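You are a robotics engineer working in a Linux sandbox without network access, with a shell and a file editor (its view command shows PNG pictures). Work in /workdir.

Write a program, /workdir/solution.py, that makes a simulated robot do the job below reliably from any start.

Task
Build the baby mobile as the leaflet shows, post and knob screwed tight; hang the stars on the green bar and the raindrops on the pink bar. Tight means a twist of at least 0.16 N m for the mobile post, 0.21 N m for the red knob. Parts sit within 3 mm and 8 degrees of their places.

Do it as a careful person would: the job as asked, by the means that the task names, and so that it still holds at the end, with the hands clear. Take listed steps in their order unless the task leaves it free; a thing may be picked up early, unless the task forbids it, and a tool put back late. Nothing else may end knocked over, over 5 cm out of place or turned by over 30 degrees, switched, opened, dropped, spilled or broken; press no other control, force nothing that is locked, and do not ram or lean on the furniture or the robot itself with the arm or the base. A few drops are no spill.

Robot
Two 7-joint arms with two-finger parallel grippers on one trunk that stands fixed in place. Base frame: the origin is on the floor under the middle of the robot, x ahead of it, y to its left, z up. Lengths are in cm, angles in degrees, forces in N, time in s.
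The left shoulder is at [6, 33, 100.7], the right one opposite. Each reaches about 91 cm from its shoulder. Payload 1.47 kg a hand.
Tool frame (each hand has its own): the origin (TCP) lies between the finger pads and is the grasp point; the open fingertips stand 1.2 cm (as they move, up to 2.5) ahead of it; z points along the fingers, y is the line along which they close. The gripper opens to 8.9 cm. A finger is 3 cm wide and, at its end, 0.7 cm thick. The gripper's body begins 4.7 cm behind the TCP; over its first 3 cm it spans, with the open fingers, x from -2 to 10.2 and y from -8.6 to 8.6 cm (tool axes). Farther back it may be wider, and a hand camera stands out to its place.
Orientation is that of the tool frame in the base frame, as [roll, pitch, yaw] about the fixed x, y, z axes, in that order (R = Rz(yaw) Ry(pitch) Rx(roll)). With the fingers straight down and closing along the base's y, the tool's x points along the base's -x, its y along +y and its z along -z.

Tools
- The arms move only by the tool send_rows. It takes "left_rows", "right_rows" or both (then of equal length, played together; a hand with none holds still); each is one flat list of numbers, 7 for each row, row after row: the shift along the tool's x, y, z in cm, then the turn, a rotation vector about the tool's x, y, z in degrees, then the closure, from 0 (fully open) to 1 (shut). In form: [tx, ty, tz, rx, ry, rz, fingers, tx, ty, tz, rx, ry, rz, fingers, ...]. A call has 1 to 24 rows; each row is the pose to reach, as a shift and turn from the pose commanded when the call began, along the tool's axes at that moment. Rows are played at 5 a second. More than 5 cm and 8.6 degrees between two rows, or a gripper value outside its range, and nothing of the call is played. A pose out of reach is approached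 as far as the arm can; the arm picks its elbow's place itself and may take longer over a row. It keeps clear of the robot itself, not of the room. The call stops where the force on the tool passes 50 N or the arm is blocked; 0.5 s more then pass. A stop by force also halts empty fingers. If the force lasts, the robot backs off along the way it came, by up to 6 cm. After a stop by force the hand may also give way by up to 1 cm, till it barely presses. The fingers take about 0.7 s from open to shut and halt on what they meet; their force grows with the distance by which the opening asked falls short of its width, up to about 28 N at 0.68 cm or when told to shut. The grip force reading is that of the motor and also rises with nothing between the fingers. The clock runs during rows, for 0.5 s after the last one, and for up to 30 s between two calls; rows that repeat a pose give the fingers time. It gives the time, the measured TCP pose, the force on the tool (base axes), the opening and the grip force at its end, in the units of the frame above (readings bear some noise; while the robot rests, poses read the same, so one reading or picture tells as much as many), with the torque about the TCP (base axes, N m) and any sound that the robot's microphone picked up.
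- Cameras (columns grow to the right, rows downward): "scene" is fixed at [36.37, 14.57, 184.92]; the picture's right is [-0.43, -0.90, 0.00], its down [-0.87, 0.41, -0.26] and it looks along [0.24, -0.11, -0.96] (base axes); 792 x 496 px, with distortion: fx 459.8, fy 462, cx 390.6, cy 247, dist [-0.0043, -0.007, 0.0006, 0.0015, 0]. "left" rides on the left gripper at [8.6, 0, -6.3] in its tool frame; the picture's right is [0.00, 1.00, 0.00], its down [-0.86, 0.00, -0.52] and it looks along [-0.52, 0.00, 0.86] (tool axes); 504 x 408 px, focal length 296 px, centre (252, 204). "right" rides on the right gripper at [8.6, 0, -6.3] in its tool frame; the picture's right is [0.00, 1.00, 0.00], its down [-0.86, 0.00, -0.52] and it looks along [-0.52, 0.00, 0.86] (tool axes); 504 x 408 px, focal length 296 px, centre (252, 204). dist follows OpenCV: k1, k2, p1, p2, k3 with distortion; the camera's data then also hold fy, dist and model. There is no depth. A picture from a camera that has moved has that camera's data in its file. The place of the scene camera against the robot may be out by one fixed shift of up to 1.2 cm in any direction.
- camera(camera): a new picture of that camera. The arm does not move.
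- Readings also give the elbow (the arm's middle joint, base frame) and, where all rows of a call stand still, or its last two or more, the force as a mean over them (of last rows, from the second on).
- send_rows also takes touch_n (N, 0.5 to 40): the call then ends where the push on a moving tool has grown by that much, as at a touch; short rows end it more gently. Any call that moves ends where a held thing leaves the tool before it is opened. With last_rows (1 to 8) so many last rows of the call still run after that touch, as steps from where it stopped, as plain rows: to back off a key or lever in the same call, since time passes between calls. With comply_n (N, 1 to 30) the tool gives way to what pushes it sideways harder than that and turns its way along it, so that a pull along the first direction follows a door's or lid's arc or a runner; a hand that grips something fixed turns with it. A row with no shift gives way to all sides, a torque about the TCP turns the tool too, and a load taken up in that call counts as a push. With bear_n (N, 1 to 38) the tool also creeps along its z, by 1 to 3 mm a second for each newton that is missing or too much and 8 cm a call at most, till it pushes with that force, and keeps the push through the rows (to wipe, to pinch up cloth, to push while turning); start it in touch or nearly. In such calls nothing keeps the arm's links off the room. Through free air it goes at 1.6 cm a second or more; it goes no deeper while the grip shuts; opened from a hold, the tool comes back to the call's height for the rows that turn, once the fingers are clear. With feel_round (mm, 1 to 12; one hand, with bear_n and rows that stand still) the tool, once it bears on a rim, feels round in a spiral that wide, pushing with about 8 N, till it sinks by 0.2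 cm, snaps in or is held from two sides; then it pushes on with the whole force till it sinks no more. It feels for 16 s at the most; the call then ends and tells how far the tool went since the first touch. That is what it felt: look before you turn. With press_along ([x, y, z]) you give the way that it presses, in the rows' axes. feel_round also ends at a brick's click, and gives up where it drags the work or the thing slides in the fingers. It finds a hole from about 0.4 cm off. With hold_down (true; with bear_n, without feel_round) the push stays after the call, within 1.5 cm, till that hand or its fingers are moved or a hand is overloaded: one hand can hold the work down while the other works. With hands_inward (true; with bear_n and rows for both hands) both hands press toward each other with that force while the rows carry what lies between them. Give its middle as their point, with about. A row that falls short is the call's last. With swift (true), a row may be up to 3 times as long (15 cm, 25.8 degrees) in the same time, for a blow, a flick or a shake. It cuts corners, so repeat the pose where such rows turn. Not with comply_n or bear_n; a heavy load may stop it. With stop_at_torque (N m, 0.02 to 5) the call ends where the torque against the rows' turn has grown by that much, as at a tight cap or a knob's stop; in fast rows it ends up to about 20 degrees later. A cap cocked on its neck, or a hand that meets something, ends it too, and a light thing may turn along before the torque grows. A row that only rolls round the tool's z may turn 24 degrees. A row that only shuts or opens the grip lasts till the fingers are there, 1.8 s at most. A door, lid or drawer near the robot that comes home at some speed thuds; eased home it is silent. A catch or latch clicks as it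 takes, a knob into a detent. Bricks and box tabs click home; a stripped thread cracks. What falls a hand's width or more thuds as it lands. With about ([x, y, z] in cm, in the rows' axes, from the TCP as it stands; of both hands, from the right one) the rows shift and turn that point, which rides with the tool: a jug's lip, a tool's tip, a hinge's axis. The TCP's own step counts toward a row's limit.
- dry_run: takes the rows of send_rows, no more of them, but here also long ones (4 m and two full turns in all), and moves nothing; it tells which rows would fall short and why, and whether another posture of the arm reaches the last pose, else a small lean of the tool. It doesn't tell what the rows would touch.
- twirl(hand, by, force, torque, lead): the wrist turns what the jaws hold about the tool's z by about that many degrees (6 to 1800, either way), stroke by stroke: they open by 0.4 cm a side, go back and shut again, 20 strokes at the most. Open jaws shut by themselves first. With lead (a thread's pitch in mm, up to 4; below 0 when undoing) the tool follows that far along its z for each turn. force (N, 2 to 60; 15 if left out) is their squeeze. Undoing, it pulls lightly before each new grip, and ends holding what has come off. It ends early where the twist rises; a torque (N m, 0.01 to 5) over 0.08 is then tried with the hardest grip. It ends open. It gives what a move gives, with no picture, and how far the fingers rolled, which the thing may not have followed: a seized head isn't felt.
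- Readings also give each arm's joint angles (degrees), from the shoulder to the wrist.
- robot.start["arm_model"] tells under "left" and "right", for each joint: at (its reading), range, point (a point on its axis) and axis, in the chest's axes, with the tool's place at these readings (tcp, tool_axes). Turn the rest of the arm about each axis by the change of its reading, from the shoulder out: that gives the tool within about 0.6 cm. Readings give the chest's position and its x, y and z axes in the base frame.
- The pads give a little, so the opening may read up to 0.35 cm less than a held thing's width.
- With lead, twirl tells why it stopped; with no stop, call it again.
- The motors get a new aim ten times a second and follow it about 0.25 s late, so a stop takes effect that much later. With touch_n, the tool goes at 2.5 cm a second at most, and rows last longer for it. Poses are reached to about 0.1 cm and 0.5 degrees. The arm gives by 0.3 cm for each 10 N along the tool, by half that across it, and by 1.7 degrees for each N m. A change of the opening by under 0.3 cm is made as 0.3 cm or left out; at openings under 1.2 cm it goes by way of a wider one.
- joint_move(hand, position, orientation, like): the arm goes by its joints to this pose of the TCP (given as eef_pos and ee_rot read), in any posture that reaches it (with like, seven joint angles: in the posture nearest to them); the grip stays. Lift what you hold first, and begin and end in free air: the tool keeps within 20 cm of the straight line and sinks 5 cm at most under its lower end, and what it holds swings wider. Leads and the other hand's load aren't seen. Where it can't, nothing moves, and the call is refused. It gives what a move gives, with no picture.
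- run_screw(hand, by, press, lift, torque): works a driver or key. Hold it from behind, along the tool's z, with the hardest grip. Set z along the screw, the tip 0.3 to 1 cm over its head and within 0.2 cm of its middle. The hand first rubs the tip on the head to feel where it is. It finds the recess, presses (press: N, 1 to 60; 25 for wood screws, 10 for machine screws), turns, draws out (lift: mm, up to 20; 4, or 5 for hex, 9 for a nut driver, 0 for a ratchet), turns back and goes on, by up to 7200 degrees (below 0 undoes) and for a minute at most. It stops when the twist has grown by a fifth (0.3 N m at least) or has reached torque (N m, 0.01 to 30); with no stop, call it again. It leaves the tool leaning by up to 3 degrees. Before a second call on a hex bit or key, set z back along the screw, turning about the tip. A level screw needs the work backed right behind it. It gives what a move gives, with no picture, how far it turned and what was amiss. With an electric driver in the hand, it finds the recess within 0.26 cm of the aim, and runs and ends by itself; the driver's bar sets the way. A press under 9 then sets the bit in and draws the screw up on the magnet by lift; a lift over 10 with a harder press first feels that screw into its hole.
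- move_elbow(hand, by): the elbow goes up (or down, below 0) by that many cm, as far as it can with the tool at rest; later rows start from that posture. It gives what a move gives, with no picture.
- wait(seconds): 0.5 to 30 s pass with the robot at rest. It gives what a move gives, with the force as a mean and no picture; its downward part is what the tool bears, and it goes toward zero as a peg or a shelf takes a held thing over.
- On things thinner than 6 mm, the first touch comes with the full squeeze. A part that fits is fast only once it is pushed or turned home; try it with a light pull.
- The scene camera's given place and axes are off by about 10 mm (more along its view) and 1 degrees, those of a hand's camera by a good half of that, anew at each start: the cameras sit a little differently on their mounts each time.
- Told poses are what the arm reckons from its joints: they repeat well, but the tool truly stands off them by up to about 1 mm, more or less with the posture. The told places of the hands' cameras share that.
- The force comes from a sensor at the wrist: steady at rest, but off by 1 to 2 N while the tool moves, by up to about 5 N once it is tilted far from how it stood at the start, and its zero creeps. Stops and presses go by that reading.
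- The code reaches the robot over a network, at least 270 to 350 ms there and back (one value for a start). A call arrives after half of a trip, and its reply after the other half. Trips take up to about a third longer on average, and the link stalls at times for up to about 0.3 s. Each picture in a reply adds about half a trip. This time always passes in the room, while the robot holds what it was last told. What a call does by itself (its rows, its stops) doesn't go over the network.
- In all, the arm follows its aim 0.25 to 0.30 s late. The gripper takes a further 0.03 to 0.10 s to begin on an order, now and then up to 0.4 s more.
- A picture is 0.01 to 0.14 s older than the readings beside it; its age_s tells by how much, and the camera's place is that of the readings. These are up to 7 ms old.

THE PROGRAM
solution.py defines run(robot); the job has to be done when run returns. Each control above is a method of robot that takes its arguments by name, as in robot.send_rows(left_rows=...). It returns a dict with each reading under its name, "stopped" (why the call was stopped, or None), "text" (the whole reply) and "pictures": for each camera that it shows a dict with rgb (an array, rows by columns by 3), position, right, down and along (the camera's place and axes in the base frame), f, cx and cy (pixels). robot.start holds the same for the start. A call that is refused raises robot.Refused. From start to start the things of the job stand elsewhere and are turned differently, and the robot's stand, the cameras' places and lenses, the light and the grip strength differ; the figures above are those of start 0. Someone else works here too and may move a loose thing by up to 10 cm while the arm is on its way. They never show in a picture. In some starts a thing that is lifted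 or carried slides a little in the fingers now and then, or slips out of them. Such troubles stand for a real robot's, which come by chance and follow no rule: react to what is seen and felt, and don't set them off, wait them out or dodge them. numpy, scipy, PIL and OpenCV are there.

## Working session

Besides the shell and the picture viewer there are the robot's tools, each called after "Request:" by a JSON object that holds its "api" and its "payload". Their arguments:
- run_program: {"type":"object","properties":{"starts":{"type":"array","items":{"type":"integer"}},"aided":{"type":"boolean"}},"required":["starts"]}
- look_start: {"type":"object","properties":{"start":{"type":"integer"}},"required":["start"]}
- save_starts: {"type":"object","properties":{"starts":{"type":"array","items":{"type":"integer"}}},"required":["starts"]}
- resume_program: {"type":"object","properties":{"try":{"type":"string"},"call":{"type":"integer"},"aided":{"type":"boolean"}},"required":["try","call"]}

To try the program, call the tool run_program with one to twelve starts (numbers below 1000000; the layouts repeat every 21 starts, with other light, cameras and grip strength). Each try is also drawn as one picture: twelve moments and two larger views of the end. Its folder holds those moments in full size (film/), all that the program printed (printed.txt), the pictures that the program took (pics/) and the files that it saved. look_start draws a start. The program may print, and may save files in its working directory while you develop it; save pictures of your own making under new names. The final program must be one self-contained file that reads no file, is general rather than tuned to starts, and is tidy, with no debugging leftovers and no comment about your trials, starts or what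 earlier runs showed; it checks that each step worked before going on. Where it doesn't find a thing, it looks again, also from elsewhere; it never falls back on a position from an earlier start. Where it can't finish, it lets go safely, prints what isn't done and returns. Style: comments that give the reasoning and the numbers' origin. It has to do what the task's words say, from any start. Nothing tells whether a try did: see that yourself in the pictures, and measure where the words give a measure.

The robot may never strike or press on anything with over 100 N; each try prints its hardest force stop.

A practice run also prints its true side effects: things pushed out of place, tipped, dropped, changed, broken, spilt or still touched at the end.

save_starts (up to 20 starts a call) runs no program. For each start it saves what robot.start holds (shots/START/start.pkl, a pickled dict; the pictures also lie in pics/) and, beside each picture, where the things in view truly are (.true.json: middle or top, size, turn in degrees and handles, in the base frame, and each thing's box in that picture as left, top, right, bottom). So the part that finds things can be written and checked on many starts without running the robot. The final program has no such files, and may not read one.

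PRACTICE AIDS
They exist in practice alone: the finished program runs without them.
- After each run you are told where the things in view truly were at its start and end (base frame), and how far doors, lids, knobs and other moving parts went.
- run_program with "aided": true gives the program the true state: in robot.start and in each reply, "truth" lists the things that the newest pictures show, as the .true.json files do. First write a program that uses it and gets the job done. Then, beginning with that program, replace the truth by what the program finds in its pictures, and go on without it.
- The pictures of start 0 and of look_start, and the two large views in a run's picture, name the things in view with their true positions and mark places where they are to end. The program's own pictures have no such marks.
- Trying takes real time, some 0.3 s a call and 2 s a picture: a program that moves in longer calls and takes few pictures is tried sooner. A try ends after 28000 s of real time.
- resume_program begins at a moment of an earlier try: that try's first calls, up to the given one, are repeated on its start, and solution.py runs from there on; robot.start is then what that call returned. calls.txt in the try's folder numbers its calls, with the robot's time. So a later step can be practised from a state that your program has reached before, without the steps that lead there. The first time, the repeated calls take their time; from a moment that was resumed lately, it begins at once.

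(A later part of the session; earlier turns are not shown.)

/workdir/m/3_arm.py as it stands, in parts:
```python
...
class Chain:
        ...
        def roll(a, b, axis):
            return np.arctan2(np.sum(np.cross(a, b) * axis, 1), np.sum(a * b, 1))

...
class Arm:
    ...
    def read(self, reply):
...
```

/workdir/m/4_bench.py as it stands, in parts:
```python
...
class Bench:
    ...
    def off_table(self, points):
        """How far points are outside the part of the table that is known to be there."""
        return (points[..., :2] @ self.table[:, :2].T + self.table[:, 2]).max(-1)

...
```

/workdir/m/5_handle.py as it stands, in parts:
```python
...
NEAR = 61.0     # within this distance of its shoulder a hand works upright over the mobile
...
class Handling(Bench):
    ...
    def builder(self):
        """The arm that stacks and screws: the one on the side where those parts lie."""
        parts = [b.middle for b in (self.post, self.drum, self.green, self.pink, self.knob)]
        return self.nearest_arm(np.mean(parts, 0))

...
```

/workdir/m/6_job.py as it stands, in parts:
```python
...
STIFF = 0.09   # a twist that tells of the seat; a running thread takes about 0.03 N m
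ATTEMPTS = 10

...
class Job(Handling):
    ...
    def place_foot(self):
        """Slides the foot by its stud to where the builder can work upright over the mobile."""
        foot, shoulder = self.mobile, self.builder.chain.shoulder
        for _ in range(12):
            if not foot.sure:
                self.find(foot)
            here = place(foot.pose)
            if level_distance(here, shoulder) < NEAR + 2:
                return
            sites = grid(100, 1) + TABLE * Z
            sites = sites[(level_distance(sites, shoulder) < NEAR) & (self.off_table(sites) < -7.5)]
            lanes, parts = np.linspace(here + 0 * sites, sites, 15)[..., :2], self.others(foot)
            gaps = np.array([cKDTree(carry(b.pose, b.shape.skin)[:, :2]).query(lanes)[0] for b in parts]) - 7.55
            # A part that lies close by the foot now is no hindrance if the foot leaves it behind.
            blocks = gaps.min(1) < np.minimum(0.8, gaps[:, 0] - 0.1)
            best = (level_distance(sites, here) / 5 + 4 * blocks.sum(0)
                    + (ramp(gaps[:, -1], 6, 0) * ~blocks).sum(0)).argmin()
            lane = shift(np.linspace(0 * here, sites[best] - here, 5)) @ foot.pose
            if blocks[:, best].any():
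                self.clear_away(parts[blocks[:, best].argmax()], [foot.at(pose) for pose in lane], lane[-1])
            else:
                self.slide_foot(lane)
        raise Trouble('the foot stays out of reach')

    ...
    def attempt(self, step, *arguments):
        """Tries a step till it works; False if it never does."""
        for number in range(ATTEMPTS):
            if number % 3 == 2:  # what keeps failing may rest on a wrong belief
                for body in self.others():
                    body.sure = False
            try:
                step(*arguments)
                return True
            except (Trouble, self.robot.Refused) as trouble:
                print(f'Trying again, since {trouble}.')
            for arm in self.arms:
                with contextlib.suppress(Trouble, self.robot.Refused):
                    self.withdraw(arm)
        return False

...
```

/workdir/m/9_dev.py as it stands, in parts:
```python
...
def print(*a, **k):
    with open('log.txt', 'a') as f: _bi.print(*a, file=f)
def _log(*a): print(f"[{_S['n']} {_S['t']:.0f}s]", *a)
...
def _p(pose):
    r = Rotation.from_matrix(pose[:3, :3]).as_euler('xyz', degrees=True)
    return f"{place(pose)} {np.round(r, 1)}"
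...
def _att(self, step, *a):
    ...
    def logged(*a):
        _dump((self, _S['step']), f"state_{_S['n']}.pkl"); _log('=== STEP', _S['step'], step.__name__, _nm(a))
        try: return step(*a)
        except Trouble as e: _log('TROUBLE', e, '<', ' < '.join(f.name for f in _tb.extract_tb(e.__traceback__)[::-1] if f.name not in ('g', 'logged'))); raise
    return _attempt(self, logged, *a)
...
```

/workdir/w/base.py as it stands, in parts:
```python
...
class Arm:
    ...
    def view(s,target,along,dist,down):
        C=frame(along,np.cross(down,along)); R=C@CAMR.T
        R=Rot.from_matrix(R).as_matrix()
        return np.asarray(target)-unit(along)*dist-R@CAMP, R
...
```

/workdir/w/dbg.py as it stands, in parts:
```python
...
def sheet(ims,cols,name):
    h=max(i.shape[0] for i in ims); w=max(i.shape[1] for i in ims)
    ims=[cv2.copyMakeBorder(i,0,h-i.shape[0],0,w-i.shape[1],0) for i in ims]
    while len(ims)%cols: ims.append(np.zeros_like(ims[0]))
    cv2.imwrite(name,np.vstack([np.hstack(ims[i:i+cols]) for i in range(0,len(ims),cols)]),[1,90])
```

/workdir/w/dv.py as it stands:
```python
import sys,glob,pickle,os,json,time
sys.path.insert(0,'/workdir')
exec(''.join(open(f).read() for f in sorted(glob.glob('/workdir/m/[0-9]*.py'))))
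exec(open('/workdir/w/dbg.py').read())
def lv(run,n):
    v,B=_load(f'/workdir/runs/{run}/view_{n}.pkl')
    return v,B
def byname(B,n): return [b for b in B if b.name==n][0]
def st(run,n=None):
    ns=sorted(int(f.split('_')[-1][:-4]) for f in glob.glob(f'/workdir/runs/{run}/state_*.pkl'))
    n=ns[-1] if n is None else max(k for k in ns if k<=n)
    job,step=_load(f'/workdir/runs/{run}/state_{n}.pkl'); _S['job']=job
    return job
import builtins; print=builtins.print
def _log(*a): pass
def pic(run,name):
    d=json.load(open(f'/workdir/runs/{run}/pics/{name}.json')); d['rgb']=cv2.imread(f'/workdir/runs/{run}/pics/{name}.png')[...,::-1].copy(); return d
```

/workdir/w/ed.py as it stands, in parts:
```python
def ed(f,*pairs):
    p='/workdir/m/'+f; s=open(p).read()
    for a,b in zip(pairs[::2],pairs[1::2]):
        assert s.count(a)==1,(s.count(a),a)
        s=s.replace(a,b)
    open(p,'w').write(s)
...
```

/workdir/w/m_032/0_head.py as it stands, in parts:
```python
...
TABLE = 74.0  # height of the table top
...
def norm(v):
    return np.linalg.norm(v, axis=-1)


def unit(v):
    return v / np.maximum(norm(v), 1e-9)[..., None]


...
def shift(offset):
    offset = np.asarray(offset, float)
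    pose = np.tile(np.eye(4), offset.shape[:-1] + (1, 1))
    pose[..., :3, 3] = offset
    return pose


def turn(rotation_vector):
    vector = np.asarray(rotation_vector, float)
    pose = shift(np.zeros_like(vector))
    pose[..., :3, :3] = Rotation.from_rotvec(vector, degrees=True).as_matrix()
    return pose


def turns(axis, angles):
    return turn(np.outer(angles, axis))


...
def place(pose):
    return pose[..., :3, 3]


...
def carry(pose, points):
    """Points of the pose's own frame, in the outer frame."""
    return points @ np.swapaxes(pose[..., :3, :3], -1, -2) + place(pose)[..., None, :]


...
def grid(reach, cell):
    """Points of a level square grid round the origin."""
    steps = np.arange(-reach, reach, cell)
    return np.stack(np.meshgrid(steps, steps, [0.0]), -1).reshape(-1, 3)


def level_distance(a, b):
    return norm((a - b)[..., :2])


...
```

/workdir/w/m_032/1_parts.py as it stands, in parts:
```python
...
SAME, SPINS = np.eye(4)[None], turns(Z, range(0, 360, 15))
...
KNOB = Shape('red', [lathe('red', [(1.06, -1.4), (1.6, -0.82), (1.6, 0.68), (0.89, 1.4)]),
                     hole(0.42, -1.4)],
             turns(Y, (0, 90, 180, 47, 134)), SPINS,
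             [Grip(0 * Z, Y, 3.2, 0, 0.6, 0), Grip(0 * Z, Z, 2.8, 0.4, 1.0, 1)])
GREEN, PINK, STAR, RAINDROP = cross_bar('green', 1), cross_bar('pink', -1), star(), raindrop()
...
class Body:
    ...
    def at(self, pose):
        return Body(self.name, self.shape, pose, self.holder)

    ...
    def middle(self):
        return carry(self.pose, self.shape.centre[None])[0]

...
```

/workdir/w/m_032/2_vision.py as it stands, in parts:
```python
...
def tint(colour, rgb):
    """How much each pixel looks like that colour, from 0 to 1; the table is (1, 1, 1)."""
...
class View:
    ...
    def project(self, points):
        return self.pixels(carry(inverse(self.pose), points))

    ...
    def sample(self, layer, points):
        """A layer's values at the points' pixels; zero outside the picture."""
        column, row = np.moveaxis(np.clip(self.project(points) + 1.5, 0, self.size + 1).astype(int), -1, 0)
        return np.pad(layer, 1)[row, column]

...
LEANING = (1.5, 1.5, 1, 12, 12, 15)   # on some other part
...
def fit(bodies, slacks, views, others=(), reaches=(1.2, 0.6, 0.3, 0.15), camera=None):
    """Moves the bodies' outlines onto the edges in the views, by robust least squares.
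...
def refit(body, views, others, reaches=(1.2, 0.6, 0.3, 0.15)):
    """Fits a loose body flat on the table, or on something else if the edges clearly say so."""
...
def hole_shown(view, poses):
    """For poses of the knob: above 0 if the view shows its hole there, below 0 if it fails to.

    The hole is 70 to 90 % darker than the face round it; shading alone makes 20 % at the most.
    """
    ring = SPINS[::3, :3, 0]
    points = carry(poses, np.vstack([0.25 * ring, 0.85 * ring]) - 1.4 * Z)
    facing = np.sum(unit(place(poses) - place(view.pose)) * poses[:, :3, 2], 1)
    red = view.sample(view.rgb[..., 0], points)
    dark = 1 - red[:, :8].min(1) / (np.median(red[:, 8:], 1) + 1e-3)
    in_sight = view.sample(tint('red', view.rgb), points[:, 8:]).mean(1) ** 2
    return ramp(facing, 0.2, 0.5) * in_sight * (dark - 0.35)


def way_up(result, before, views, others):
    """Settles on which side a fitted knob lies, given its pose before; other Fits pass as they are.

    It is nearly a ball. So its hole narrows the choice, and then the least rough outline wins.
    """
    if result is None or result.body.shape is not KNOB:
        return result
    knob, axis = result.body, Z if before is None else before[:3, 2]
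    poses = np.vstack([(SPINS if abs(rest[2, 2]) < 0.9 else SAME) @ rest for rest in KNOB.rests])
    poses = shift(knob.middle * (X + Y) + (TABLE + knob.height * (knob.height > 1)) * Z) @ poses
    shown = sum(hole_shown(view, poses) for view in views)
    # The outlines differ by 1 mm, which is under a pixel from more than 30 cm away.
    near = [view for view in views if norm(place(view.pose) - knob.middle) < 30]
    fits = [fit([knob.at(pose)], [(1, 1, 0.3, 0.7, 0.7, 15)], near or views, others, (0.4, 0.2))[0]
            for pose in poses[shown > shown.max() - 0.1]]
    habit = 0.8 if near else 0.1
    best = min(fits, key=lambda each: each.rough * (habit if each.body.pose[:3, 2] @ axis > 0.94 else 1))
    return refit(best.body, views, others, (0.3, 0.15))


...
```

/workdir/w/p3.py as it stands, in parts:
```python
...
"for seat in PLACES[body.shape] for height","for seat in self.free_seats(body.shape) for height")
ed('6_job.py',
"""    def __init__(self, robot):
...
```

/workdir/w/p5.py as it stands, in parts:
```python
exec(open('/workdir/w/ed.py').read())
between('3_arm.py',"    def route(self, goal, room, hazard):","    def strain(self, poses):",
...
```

```bash
cd /workdir && cat w/dbg.py | head -40; cat > w/t2.py <<'EOF'
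exec(open('/workdir/w/dv.py').read())
def crop(run,n,name,r=60,s=4):
    v,B=lv(run,n); b=byname(B,name); c=v.project(b.middle[None])[0].astype(int)
    im=np.clip(v.rgb*128,0,255).astype(np.uint8); im=np.pad(im,((r,r),(r,r),(0,0)))
    return cv2.resize(im[c[1]:c[1]+2*r,c[0]:c[0]+2*r],None,fx=s,fy=s,interpolation=cv2.INTER_CUBIC)
a=np.hstack([crop('042_start141',n,'knob',40,5) for n in (484,488,516)])
b=np.hstack([crop('042_start144',n,'green bar',100,2) for n in (413,416,533)])
cv2.imwrite('w/o.png',np.vstack([a,b])[...,::-1])
EOF
OMP_NUM_THREADS=1 python w/t2.py
```

```text
def truth_bodies(T):
    out=[]
    for t in T:
        n=t['name']; c=np.array(t['centre'],float); yaw=t['yaw']
        if 'foot' in n: b=Body('foot',FOOT,shift([c[0],c[1],t['foot_top_z'][0]]))
        elif 'post' in n: b=Body('post',POST,shift(c)@turn(Z*yaw)@turn(Y*(93.5 if t['tilt']==94 else t['tilt']))@shift(-11.4*Z))
        elif 'drum' in n: b=Body('drum',DRUM,shift(c))
        elif 'knob' in n: b=Body('knob',KNOB,shift(c))
        elif 'green' in n: b=Body('green',GREEN,shift(c)@turn(Z*yaw))
        elif 'pink' in n: b=Body('pink',PINK,shift(c)@turn(Z*yaw))
        elif 'star' in n: b=Body('star',STAR,shift(c)@turn(Z*(yaw+90))@shift(X*2.4))
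        elif 'rain' in n: b=Body('drop',RAINDROP,shift(c)@turn(Z*(yaw+90))@shift(X*2.97))
        elif 'leaf' in n: b=Body('leaflet',LEAFLET,shift([c[0],c[1],TABLE])@turn(Z*yaw)@shift(-Y*9.65))
        out.append(b)
    return out
def draw(view,bodies,others=(),s=2,search=True,crop=False):
    im=cv2.resize(np.clip(view.rgb*128,0,255).astype(np.uint8)[:,:,::-1],None,fx=s,fy=s,interpolation=cv2.INTER_CUBIC).copy()
    allp=[]
    for b in bodies:
        o=Outline(view,b,[x for x in (*bodies,*others) if x is not b])
        if not len(o.edges): continue
        l,px,n=o.projected(); l,n,off,m=o.search(0.15); sc=view.matrix[0,0]/l[:,2]; allp.append(px)
        ag=m*ramp(np.abs(off)-0.04*sc,2,1)
        for p,a in zip(px,ag): cv2.circle(im,tuple(int(round(v*8)) for v in (p+.5)*s-.5),8,(255,255,0) if a>.5 else (255,0,255),-1,shift=3)
    if crop and allp:
        P=np.vstack(allp)*s; a=np.maximum(P.min(0)-25,0).astype(int); b=(P.max(0)+25).astype(int); im=im[a[1]:b[1],a[0]:b[0]]
    return im
def sheet(ims,cols,name):
    h=max(i.shape[0] for i in ims); w=max(i.shape[1] for i in ims)
    ims=[cv2.copyMakeBorder(i,0,h-i.shape[0],0,w-i.shape[1],0) for i in ims]
    while len(ims)%cols: ims.append(np.zeros_like(ims[0]))
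    cv2.imwrite(name,np.vstack([np.hstack(ims[i:i+cols]) for i in range(0,len(ims),cols)]),[1,90])
```

View /workdir/w/o.png

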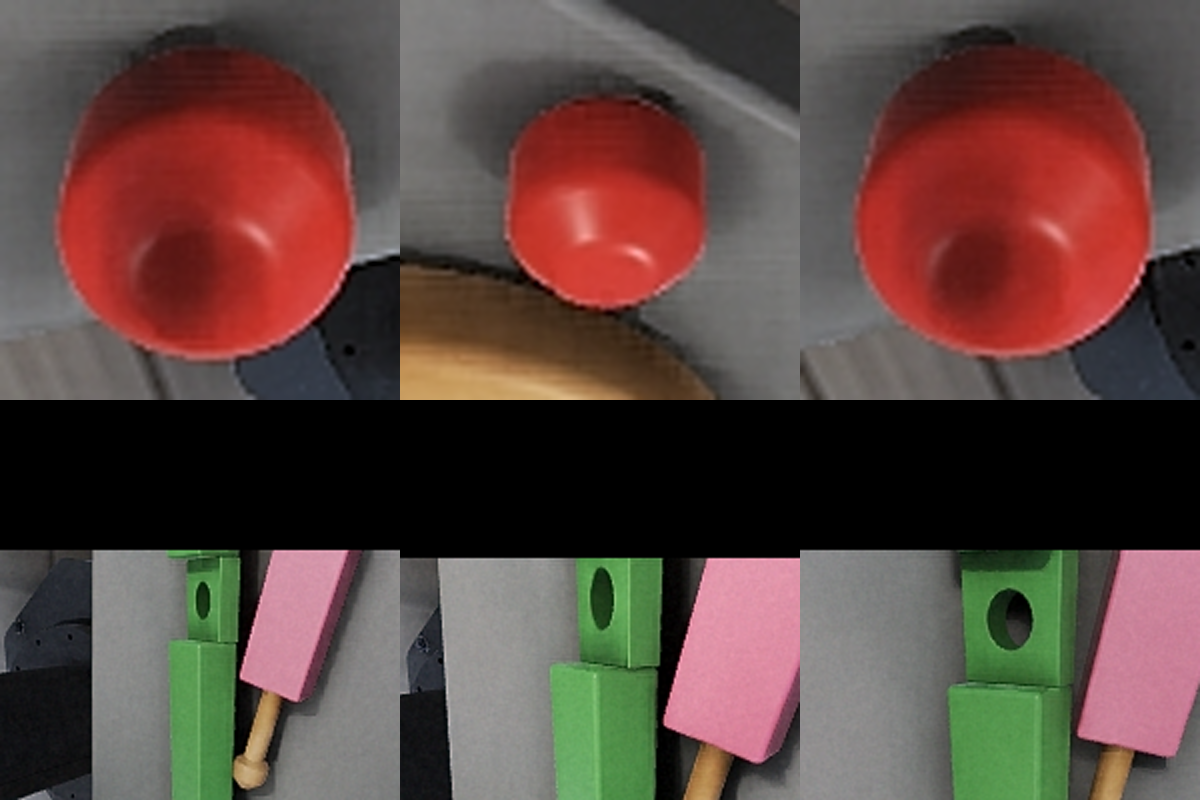

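```bash
cd /workdir && cat > w/t3.py <<'EOF'
exec(open('/workdir/w/dv.py').read())
import re
rows=[]
for f in sorted(glob.glob('runs/0[234]*/log.txt')):
    run=f.split('/')[1]
    for l in open(f):
        m=re.match(r'\[(\d+) \d+s\]\s+believe knob True sup ([\d.]+) n (\d+) \[([^\]]*)\] \[([^\]]*)\] (held)?',l)
        if m and not m.group(6):
            p=np.array(m.group(4).split(),float); e=np.array(m.group(5).split(),float)
            if p[2]<80 and os.path.exists(f'runs/{run}/view_{m.group(1)}.pkl'): rows.append((run,int(m.group(1)),float(m.group(2)),p,e))
print(len(rows))
ims=[];ups=[]
def dark(view,pose):
    ring = SPINS[::3, :3, 0]
    points = carry(pose, np.vstack([0.25 * ring, 0.85 * ring]) - 1.4 * Z)
    facing = np.sum(unit(place(pose) - place(view.pose)) * pose[:3, 2])
    red = view.sample(view.rgb[..., 0], points)
    return 1 - red[:8].min() / (np.median(red[8:]) + 1e-3), facing, view.sample(tint('red', view.rgb), points[8:]).mean()
for run,n,sup,p,e in rows:
    try: v,B=lv(run,n)
    except Exception: continue
    pose=shift(p); pose[:3,:3]=Rotation.from_euler('xyz',e,degrees=True).as_matrix()
    up=pose[2,2]>0.95
    d,fa,s=dark(v,pose@turn(180*X) if up else pose)
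    if fa<0.2 or s<0.5: continue
    if up:
        ups.append(d)
        if d<0.3: continue
    c=v.project(p[None])[0].astype(int); r=int(2.2*296/norm(p-place(v.pose)))
    im=np.pad(np.clip(v.rgb*128,0,255).astype(np.uint8),((r,r),(r,r),(0,0)))
    im=cv2.resize(im[c[1]:c[1]+2*r,c[0]:c[0]+2*r],(120,120),interpolation=cv2.INTER_CUBIC)[...,::-1].copy()
    cv2.putText(im,f'{d:.2f} f{fa:.1f} {"U" if up else ""}',(2,12),0,0.42,(255,255,255)); cv2.putText(im,f'{run[:3]}_{run[9:]} {n}',(2,116),0,0.38,(255,255,0))
    ims.append(im)
print(len(ups),np.percentile(ups,[50,90,99,100]),len(ims))
sheet(ims[:100],10,'w/o.jpg')
EOF
OMP_NUM_THREADS=1 python w/t3.py
```

```text
363
301 [0.01 0.47 0.89 0.9 ] 66
```

View /workdir/w/o.jpg

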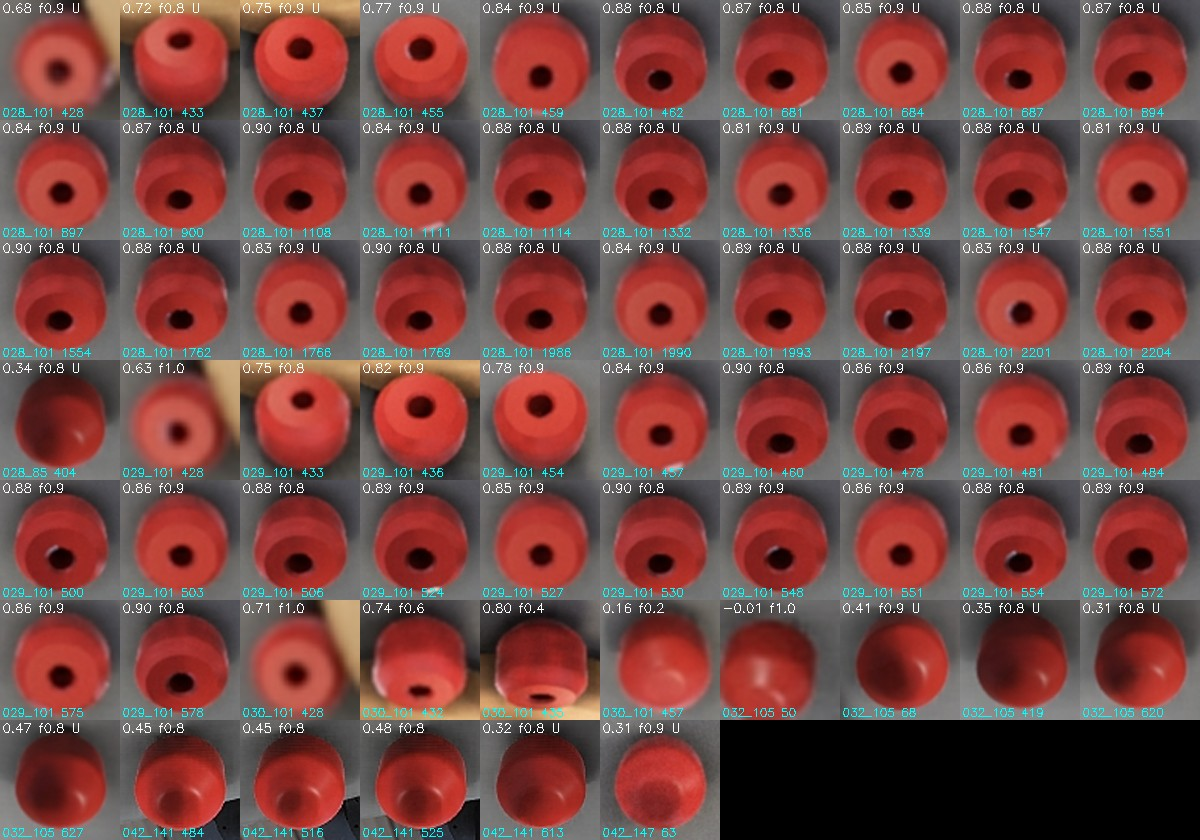

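```bash
cd /workdir && cat > w/t3.py <<'EOF'
exec(open('/workdir/w/dv.py').read())
import re
rows=[]
for f in sorted(glob.glob('runs/0[234]*/log.txt')):
    run=f.split('/')[1]
    for l in open(f):
        m=re.match(r'\[(\d+) \d+s\]\s+believe knob True sup ([\d.]+) n (\d+) \[([^\]]*)\] \[([^\]]*)\] (held)?',l)
        if m and not m.group(6):
            p=np.array(m.group(4).split(),float); e=np.array(m.group(5).split(),float)
            if p[2]<80 and os.path.exists(f'runs/{run}/view_{m.group(1)}.pkl'): rows.append((run,int(m.group(1)),float(m.group(2)),p,e))
def dark(view,pose):
    ring = SPINS[::3, :3, 0]
    points = carry(pose, np.vstack([0.25 * ring, 0.85 * ring]) - 1.4 * Z)
    facing = np.sum(unit(place(pose) - place(view.pose)) * pose[:3, 2])
    red = view.sample(view.rgb[..., 0], points)
    return [1 - red[:8].min() / (np.percentile(red[8:],q) + 1e-3) for q in (50,25,12,0)], facing, view.sample(tint('red', view.rgb), points[8:]).mean()
H,N=[],[]
for run,n,sup,p,e in rows:
    try: v,B=lv(run,n)
    except Exception: continue
    pose=shift(p); pose[:3,:3]=Rotation.from_euler('xyz',e,degrees=True).as_matrix()
    up=pose[2,2]>0.95
    d,fa,s=dark(v,pose@turn(180*X) if up else pose)
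    if fa<0.3 or s<0.5: continue
    (H if d[0]>0.55 else N).append(d)
print('holes',np.sort(H,0)[:5]); print('none',np.sort(N,0)[-6:])
EOF
OMP_NUM_THREADS=1 python w/t3.py
```

```text
holes [[0.63 0.62 0.62 0.62]
 [0.68 0.67 0.67 0.67]
 [0.71 0.71 0.71 0.7 ]
 [0.72 0.71 0.71 0.71]
 [0.74 0.73 0.73 0.73]]
none [[0.35 0.18 0.12 0.09]
 [0.41 0.23 0.12 0.12]
 [0.45 0.32 0.2  0.15]
 [0.45 0.33 0.32 0.27]
 [0.47 0.38 0.32 0.3 ]
 [0.48 0.4  0.36 0.31]]
```

```bash
cd /workdir && cp -r m w/m_042 && ls runs/042_start144/view_4[0-5]*.pkl && cat > w/t4.py <<'EOF'
exec(open('/workdir/w/dv.py').read())
def test(run,ns,name,p,e):
    vs=[lv(run,n) for n in ns]; B=vs[-1][1]; views=[v for v,_ in vs]
    b=byname(B,name); others=[x for x in B if x is not b and not x.holder]
    pose=shift(p); pose[:3,:3]=Rotation.from_euler('xyz',e,degrees=True).as_matrix()
    t=time.time()
    for r in range(0,360,30):
        f,=fit([b.at(pose@turn(r*X))],[LEANING],views,others,(0.8,0.4,0.15))
        print(r,f'{f.support:.2f} {f.worth:.1f} {f.rough*1000:.1f}',_p(f.body.pose),round(f.body.height,2))
    print(time.time()-t)
test('042_start144',(406,409),'green bar',[53.76,23.8,75.48],[27.1,.1,96.7])
test('042_start144',(413,416),'green bar',[53.92,23.82,75.42],[27.1,.1,96.])
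test('042_start144',(413,),'green bar',[53.92,23.82,75.42],[27.1,.1,96.])
EOF
OMP_NUM_THREADS=1 python w/t4.py
```

```text
runs/042_start144/view_40.pkl
runs/042_start144/view_406.pkl
runs/042_start144/view_409.pkl
runs/042_start144/view_413.pkl
runs/042_start144/view_416.pkl
runs/042_start144/view_430.pkl
runs/042_start144/view_434.pkl
runs/042_start144/view_440.pkl
runs/042_start144/view_443.pkl
runs/042_start144/view_449.pkl
runs/042_start144/view_453.pkl
0 0.86 12.9 4.9 [53.76 23.81 75.55] [31.7  0.1 96.7] 0.26
30 0.85 12.3 4.5 [53.76 23.81 75.58] [30.4  0.1 96.7] 0.3
60 0.65 4.8 9.0 [53.93 23.83 75.77] [97.4  1.3 97.4] 0.27
90 0.66 5.1 9.0 [53.93 23.83 75.78] [98.2  1.3 97.4] 0.26
120 0.83 11.3 4.9 [53.75 23.79 75.55] [144.8   0.1  96.7] 0.24
150 0.87 13.7 4.4 [53.77 23.8  75.48] [-152.8    0.1   96.7] 0.24
180 0.87 13.4 4.3 [53.76 23.81 75.56] [-147.8    0.1   96.7] 0.27
210 0.87 13.6 4.0 [53.76 23.8  75.57] [-149.6    0.1   96.7] 0.3
240 0.69 5.9 8.6 [53.95 23.82 75.8 ] [-83.    1.5  97.5] 0.27
270 0.70 6.2 8.4 [53.95 23.82 75.81] [-82.4   1.4  97.5] 0.28
300 0.98 20.4 2.1 [53.75 23.82 75.55] [-35.1   0.1  96.7] 0.24
330 0.85 12.6 5.0 [53.77 23.8  75.5 ] [29.7  0.2 96.7] 0.22
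0.9162731170654297
0 0.78 7.5 5.6 [53.67 23.79 74.88] [25.5  2.2 97.1] -0.7
30 0.73 6.0 6.3 [53.74 23.72 75.16] [34.5  0.4 96.5] -0.21
60 0.77 7.2 5.0 [53.63 23.82 74.94] [88.6  2.  97.5] -0.63
90 0.58 2.5 9.3 [54.07 24.05 75.15] [126.4   2.2  95.9] -0.62
120 0.77 7.4 3.0 [53.62 23.72 75.04] [147.4   1.   97.1] -0.42
150 0.61 3.1 8.6 [53.75 23.74 74.76] [177.    2.2  96.5] -0.48
180 0.80 7.6 5.0 [53.62 23.75 74.86] [-152.2    2.1   97.2] -0.73
210 0.75 6.6 5.7 [53.28 23.65 74.16] [-97.1   5.   98.7] -1.99
240 0.82 9.0 5.1 [53.63 23.78 74.79] [-91.9   2.5  97.3] -0.87
270 0.58 2.6 9.4 [54.02 23.99 75.14] [-53.6   1.9  96. ] -0.58
300 0.97 16.4 1.2 [53.69 23.81 75.15] [-33.3   0.9  97. ] -0.3
330 0.97 16.3 1.3 [53.67 23.8  75.1 ] [-32.7   1.2  97.1] -0.38
0.6309666633605957
0 0.76 4.9 5.3 [53.85 23.79 75.37] [26.1  0.1 96.2] 0.14
30 0.73 4.2 7.5 [53.81 23.74 75.22] [37.   0.4 96.1] -0.16
60 0.77 5.3 4.1 [53.73 23.81 75.21] [89.2  0.9 96.9] -0.15
90 0.62 2.4 9.0 [54.16 24.07 75.34] [125.9   2.   95.5] -0.39
120 0.75 4.8 3.3 [53.65 23.77 75.17] [146.5   0.8  96.9] -0.26
150 0.65 2.8 8.1 [53.88 23.79 75.05] [175.2   1.3  95.9] -0.07
180 0.82 6.1 2.7 [53.82 23.73 75.4 ] [-151.4   -0.5   96.1] 0.08
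210 0.81 6.2 4.4 [53.62 23.76 74.88] [-93.7   2.1  97.2] -0.73
240 0.80 5.8 4.5 [53.77 23.8  75.2 ] [-91.5   0.9  96.6] -0.17
270 0.65 2.8 8.6 [54.11 24.17 75.57] [-50.1   1.7  96.1] -0.1
300 0.96 11.1 0.6 [53.69 23.79 75.22] [-33.7   0.7  96.8] -0.19
330 0.96 11.2 0.7 [53.65 23.78 75.12] [-32.6   1.1  97. ] -0.36
0.3177478313446045
```

```bash
cd /workdir && cat > w/e1.py <<'EOF'
exec(open('/workdir/w/ed.py').read())
ed('2_vision.py',
"""    The hole is 70 to 90 % darker than the face round it; shading alone makes 20 % at the most.
""",
"""    The hole is 60 to 90 % darker than all of the face round it; a shadow, 35 % at the most.
""",
"""    dark = 1 - red[:, :8].min(1) / (np.median(red[:, 8:], 1) + 1e-3)
""",
"""    dark = 1 - red[:, :8].min(1) / (np.sort(red[:, 8:], 1)[:, 1] + 1e-3)
""",
"""in_sight * (dark - 0.35)""", """in_sight * (dark - 0.42)""",
'''def way_up(result, before, views, others):
    """Settles on which side a fitted knob lies, given its pose before; other Fits pass as they are.

    It is nearly a ball. So its hole narrows the choice, and then the least rough outline wins.
    """
    if result is None or result.body.shape is not KNOB:
        return result
    knob, axis = result.body, Z if before is None else before[:3, 2]
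''',
'''def knob_up(knob, before, views, others):
    """The knob is nearly a ball: its hole narrows the choice, then the least rough outline wins."""
    axis = Z if before is None else before[:3, 2]
''',
"""    best = min(fits, key=lambda each: each.rough * (habit if each.body.pose[:3, 2] @ axis > 0.94 else 1))
    return refit(best.body, views, others, (0.3, 0.15))
""",
'''    return min(fits, key=lambda each: each.rough * (habit if each.body.pose[:3, 2] @ axis > 0.94 else 1))


def way_up(result, before, views, others):
    """Settles which side of a fitted knob or bar is up; their outlines change little as they roll."""
    shape, best = result and result.body.shape, None
    if shape is KNOB:
        best = knob_up(result.body, before, views, others)
    elif shape in (GREEN, PINK) and result.support < 0.9:
        fits = [fit([result.body.at(pose)], [LEANING], views, others, (0.8, 0.4, 0.15))[0]
                for pose in result.body.pose @ turns(X, range(0, 360, 30))]
        best = max((each for each in fits if each.support > 0.9 and each.worth > 1.25 * result.worth),
                   key=lambda each: each.worth, default=None)
    return refit(best.body, views, others, (0.3, 0.15)) if best else result
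''')
ed('6_job.py',
"""        foot, shoulder = self.mobile, self.builder.chain.shoulder
        for _ in range(12):
""",
"""        foot, shoulder = self.mobile, self.builder.chain.shoulder
        sites = grid(100, 1) + TABLE * Z
        # If the table stands far off, the foot's rim may come flush with its edge, or 1.5 cm over it.
        excess = (np.maximum(level_distance(sites, shoulder) - NEAR, 0)
                  + np.maximum(self.off_table(sites) + 7.5, 0) ** 2 / 2 + 100 * (self.off_table(sites) > -6))
        sites = sites[excess < excess.min() + 0.2]
        for _ in range(12):
""",
"""            if level_distance(here, shoulder) < NEAR + 2:
                return
            sites = grid(100, 1) + TABLE * Z
            sites = sites[(level_distance(sites, shoulder) < NEAR) & (self.off_table(sites) < -7.5)]
""",
"""            if level_distance(here, shoulder) < max(NEAR + 2, level_distance(sites, shoulder).max() + 1):
                return
""",
"ATTEMPTS = 10","ATTEMPTS = 15")
EOF
cat w/ed.py; python w/e1.py; cat > w/t5.py <<'EOF'
exec(open('/workdir/w/dv.py').read())
job=st('042_start149',60); shoulder=job.builder.chain.shoulder
for d in (-8,-2,0,1,2,3,5):
    t=job.table.copy(); job.table=t+np.c_[0*t[:,:2],-t[:,0]*d]
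    self=job
    sites = grid(100, 1) + TABLE * Z
    excess = (np.maximum(level_distance(sites, shoulder) - NEAR, 0)
                  + np.maximum(self.off_table(sites) + 7.5, 0) ** 2 / 2 + 100 * (self.off_table(sites) > -6))
    sites = sites[excess < excess.min() + 0.2]
    print(d,len(sites),sites.min(0),sites.max(0),level_distance(sites,shoulder).max(),self.off_table(sites).max())
    job.table=t
EOF
OMP_NUM_THREADS=1 python w/t5.py
```

```text
def ed(f,*pairs):
    p='/workdir/m/'+f; s=open(p).read()
    for a,b in zip(pairs[::2],pairs[1::2]):
        assert s.count(a)==1,(s.count(a),a)
        s=s.replace(a,b)
    open(p,'w').write(s)
def between(f,a,b,new):
    p='/workdir/m/'+f; s=open(p).read()
    assert s.count(a)==1,(s.count(a),a)
    i=s.index(a); j=s.index(b,i) if b else len(s)
    open(p,'w').write(s[:i]+new+s[j:])
-8 387 [58.  1. 74.] [67. 52. 74.] 61.194121449694826 -6.956201141076441
-2 105 [64. 14. 74.] [67. 52. 74.] 61.194121449694826 -6.956201141076441
0 32 [66. 22. 74.] [67. 44. 74.] 61.14229714363045 -7.0958203925747085
1 9 [67. 29. 74.] [67. 37. 74.] 61.14229714363045 -7.217987237635697
2 8 [67. 29. 74.] [67. 36. 74.] 61.14229714363045 -6.2355919489165785
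3 8 [68. 29. 74.] [68. 36. 74.] 62.140168168423884 -6.2355919489165785
5 10 [70. 28. 74.] [70. 37. 74.] 64.20654561647123 -6.2181395424793
```

```bash
cd /workdir && cat > w/e2.py <<'EOF'
exec(open('/workdir/w/ed.py').read())
ed('6_job.py',
"""        # If the table stands far off, the foot's rim may come flush with its edge, or 1.5 cm over it.
        excess = (np.maximum(level_distance(sites, shoulder) - NEAR, 0)
                  + np.maximum(self.off_table(sites) + 7.5, 0) ** 2 / 2 + 100 * (self.off_table(sites) > -6))
        sites = sites[excess < excess.min() + 0.2]
""",
"""        # Only if the table stands far off may the foot's rim overhang its edge, by 1.5 cm at most.
        sites = sites[self.off_table(sites) < -6]
        excess = (np.maximum(level_distance(sites, shoulder) - NEAR, 0)
                  + 0.9 * np.maximum(self.off_table(sites) + 7.5, 0))
        sites = sites[excess < excess.min() + 0.3]
""",
"""            except (Trouble, self.robot.Refused) as trouble:
                print(f'Trying again, since {trouble}.')
            for arm in self.arms:
                with contextlib.suppress(Trouble, self.robot.Refused):
""",
"""            except setbacks as setback:
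                print(f'Trying again: {setback}.')
            for arm in self.arms:
                with contextlib.suppress(*setbacks):
""",
'''        """Tries a step till it works; False if it never does."""
''',
'''        """Tries a step till it works; False if it never does."""
        # A bad picture can leave a fit or a choice with nothing to work on, which numpy refuses.
        setbacks = Trouble, self.robot.Refused, ValueError, IndexError
''')
ed('9_dev.py',
"""        except Trouble as e: _log(""",
"""        except (ValueError, IndexError): _log('TROUBLE BUG', _tb.format_exc()); raise
        except Trouble as e: _log(""")
EOF
python w/e2.py; ./mk.sh; cat > w/t6.py <<'EOF'
exec(open('/workdir/w/dv.py').read())
def test(run,ns,name,p,e):
    vs=[lv(run,n) for n in ns]; B=vs[-1][1]; views=[v for v,_ in vs]
    b=byname(B,name); others=[x for x in B if x is not b and not x.holder]
    pose=shift(p); pose[:3,:3]=Rotation.from_euler('xyz',e,degrees=True).as_matrix()
    f=way_up(refit(b.at(pose),views,others),pose,views,others)
    print(run,ns,f'{f.support:.2f} {f.worth:.1f} {f.rough*1000:.1f}',_p(f.body.pose),round(f.body.height,2))
test('042_start144',(406,409),'green bar',[53.76,23.8,75.48],[27.1,.1,96.7])
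test('042_start144',(413,416),'green bar',[53.92,23.82,75.42],[27.1,.1,96.])
test('042_start144',(413,),'green bar',[53.92,23.82,75.42],[27.1,.1,96.])
test('042_start144',(413,),'green bar',[53.75,23.82,75.55],[-35.1,.1,96.7])
for n in (484,488,516,525): test('042_start141',(n,),'knob',[50.25,4.6,75.4],[0,0,0])
for n in (484,488): test('042_start141',(n,),'knob',[50.25,4.6,75.4],[180,0,0])
import re
for run,ns in (('029_start101',(428,433,436,457,460)),('030_start101',(428,432,435,457))):
  for l in open(f'runs/{run}/log.txt'):
    m=re.match(r'\[(\d+) \d+s\]\s+believe knob True sup ([\d.]+) n (\d+) \[([^\]]*)\] \[([^\]]*)\] (held)?',l)
    if m and int(m.group(1)) in ns:
        print('  was',m.group(5)); test(run,(int(m.group(1)),),'knob',np.array(m.group(4).split(),float),[0,0,0])
EOF
OMP_NUM_THREADS=1 python w/t6.py
```

```text
2458 solution.py
042_start144 (406, 409) 0.98 20.3 2.2 [53.75 23.82 75.55] [-35.1   0.1  96.7] 0.24
042_start144 (413, 416) 0.97 16.4 1.2 [53.69 23.81 75.15] [-33.3   1.   97. ] -0.3
042_start144 (413,) 0.95 11.0 0.9 [53.65 23.78 75.12] [-32.6   1.2  97. ] -0.37
042_start144 (413,) 0.96 11.2 1.0 [53.83 23.85 75.52] [-35.1  -0.1  96.4] 0.2
042_start141 (484,) 0.92 6.1 1.1 [50.19  4.6  75.38] [-0.  -0.  -1.3] -0.03
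042_start141 (488,) 0.92 5.9 1.8 [50.21  4.56 75.4 ] [-0. -0. -1.] -0.01
042_start141 (516,) 0.92 6.2 1.0 [50.18  4.62 75.38] [-0.   0.  -1.8] -0.04
042_start141 (525,) 0.92 6.1 0.8 [50.19  4.62 75.39] [-0.   0.   0.2] -0.02
042_start141 (484,) 0.92 6.2 0.9 [50.19  4.6  75.38] [-0.  -0.  -0.8] -0.03
042_start141 (488,) 0.92 5.9 1.6 [50.21  4.57 75.4 ] [-0.  -0.  -1.9] -0.01
  was -179.9   -0.  -179.5
029_start101 (428,) 0.85 3.8 6.5 [64.83 14.27 75.4 ] [ 180.    -0.  -179.5] -0.0
  was -179.9   -0.  -179.7
029_start101 (433,) 0.93 6.7 4.0 [64.85 14.22 75.42] [-179.9   -0.  -179.7] 0.01
  was -179.8   -0.1 -177.9
029_start101 (436,) 0.93 7.2 2.8 [64.87 14.27 75.42] [-179.8   -0.1 -177.6] 0.02
  was -180.    -0.1 -176.9
029_start101 (457,) 0.88 5.6 2.9 [62.39 32.48 75.39] [-180.    -0.1 -176.2] -0.01
  was -179.9   -0.2  178.4
029_start101 (460,) 0.94 7.4 1.6 [62.33 32.43 75.39] [-179.9   -0.2  176.9] -0.02
  was -179.9   -0.  -178.1
030_start101 (428,) 0.90 4.8 2.9 [64.84 14.25 75.4 ] [180.   -0.  179.8] -0.0
  was -180.    -0.  -178.5
030_start101 (432,) 0.92 6.6 5.4 [64.84 14.09 75.41] [-180.    -0.  -178.3] 0.01
  was -179.9   -0.1 -179.1
030_start101 (435,) 0.91 7.0 3.0 [64.84 14.01 75.45] [-179.9   -0.   179.3] 0.05
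  was -171.4   90.  -176.9
030_start101 (457,) 0.87 4.7 4.1 [58.33 34.17 75.59] [-134.7   90.  -148.6] -0.01
```

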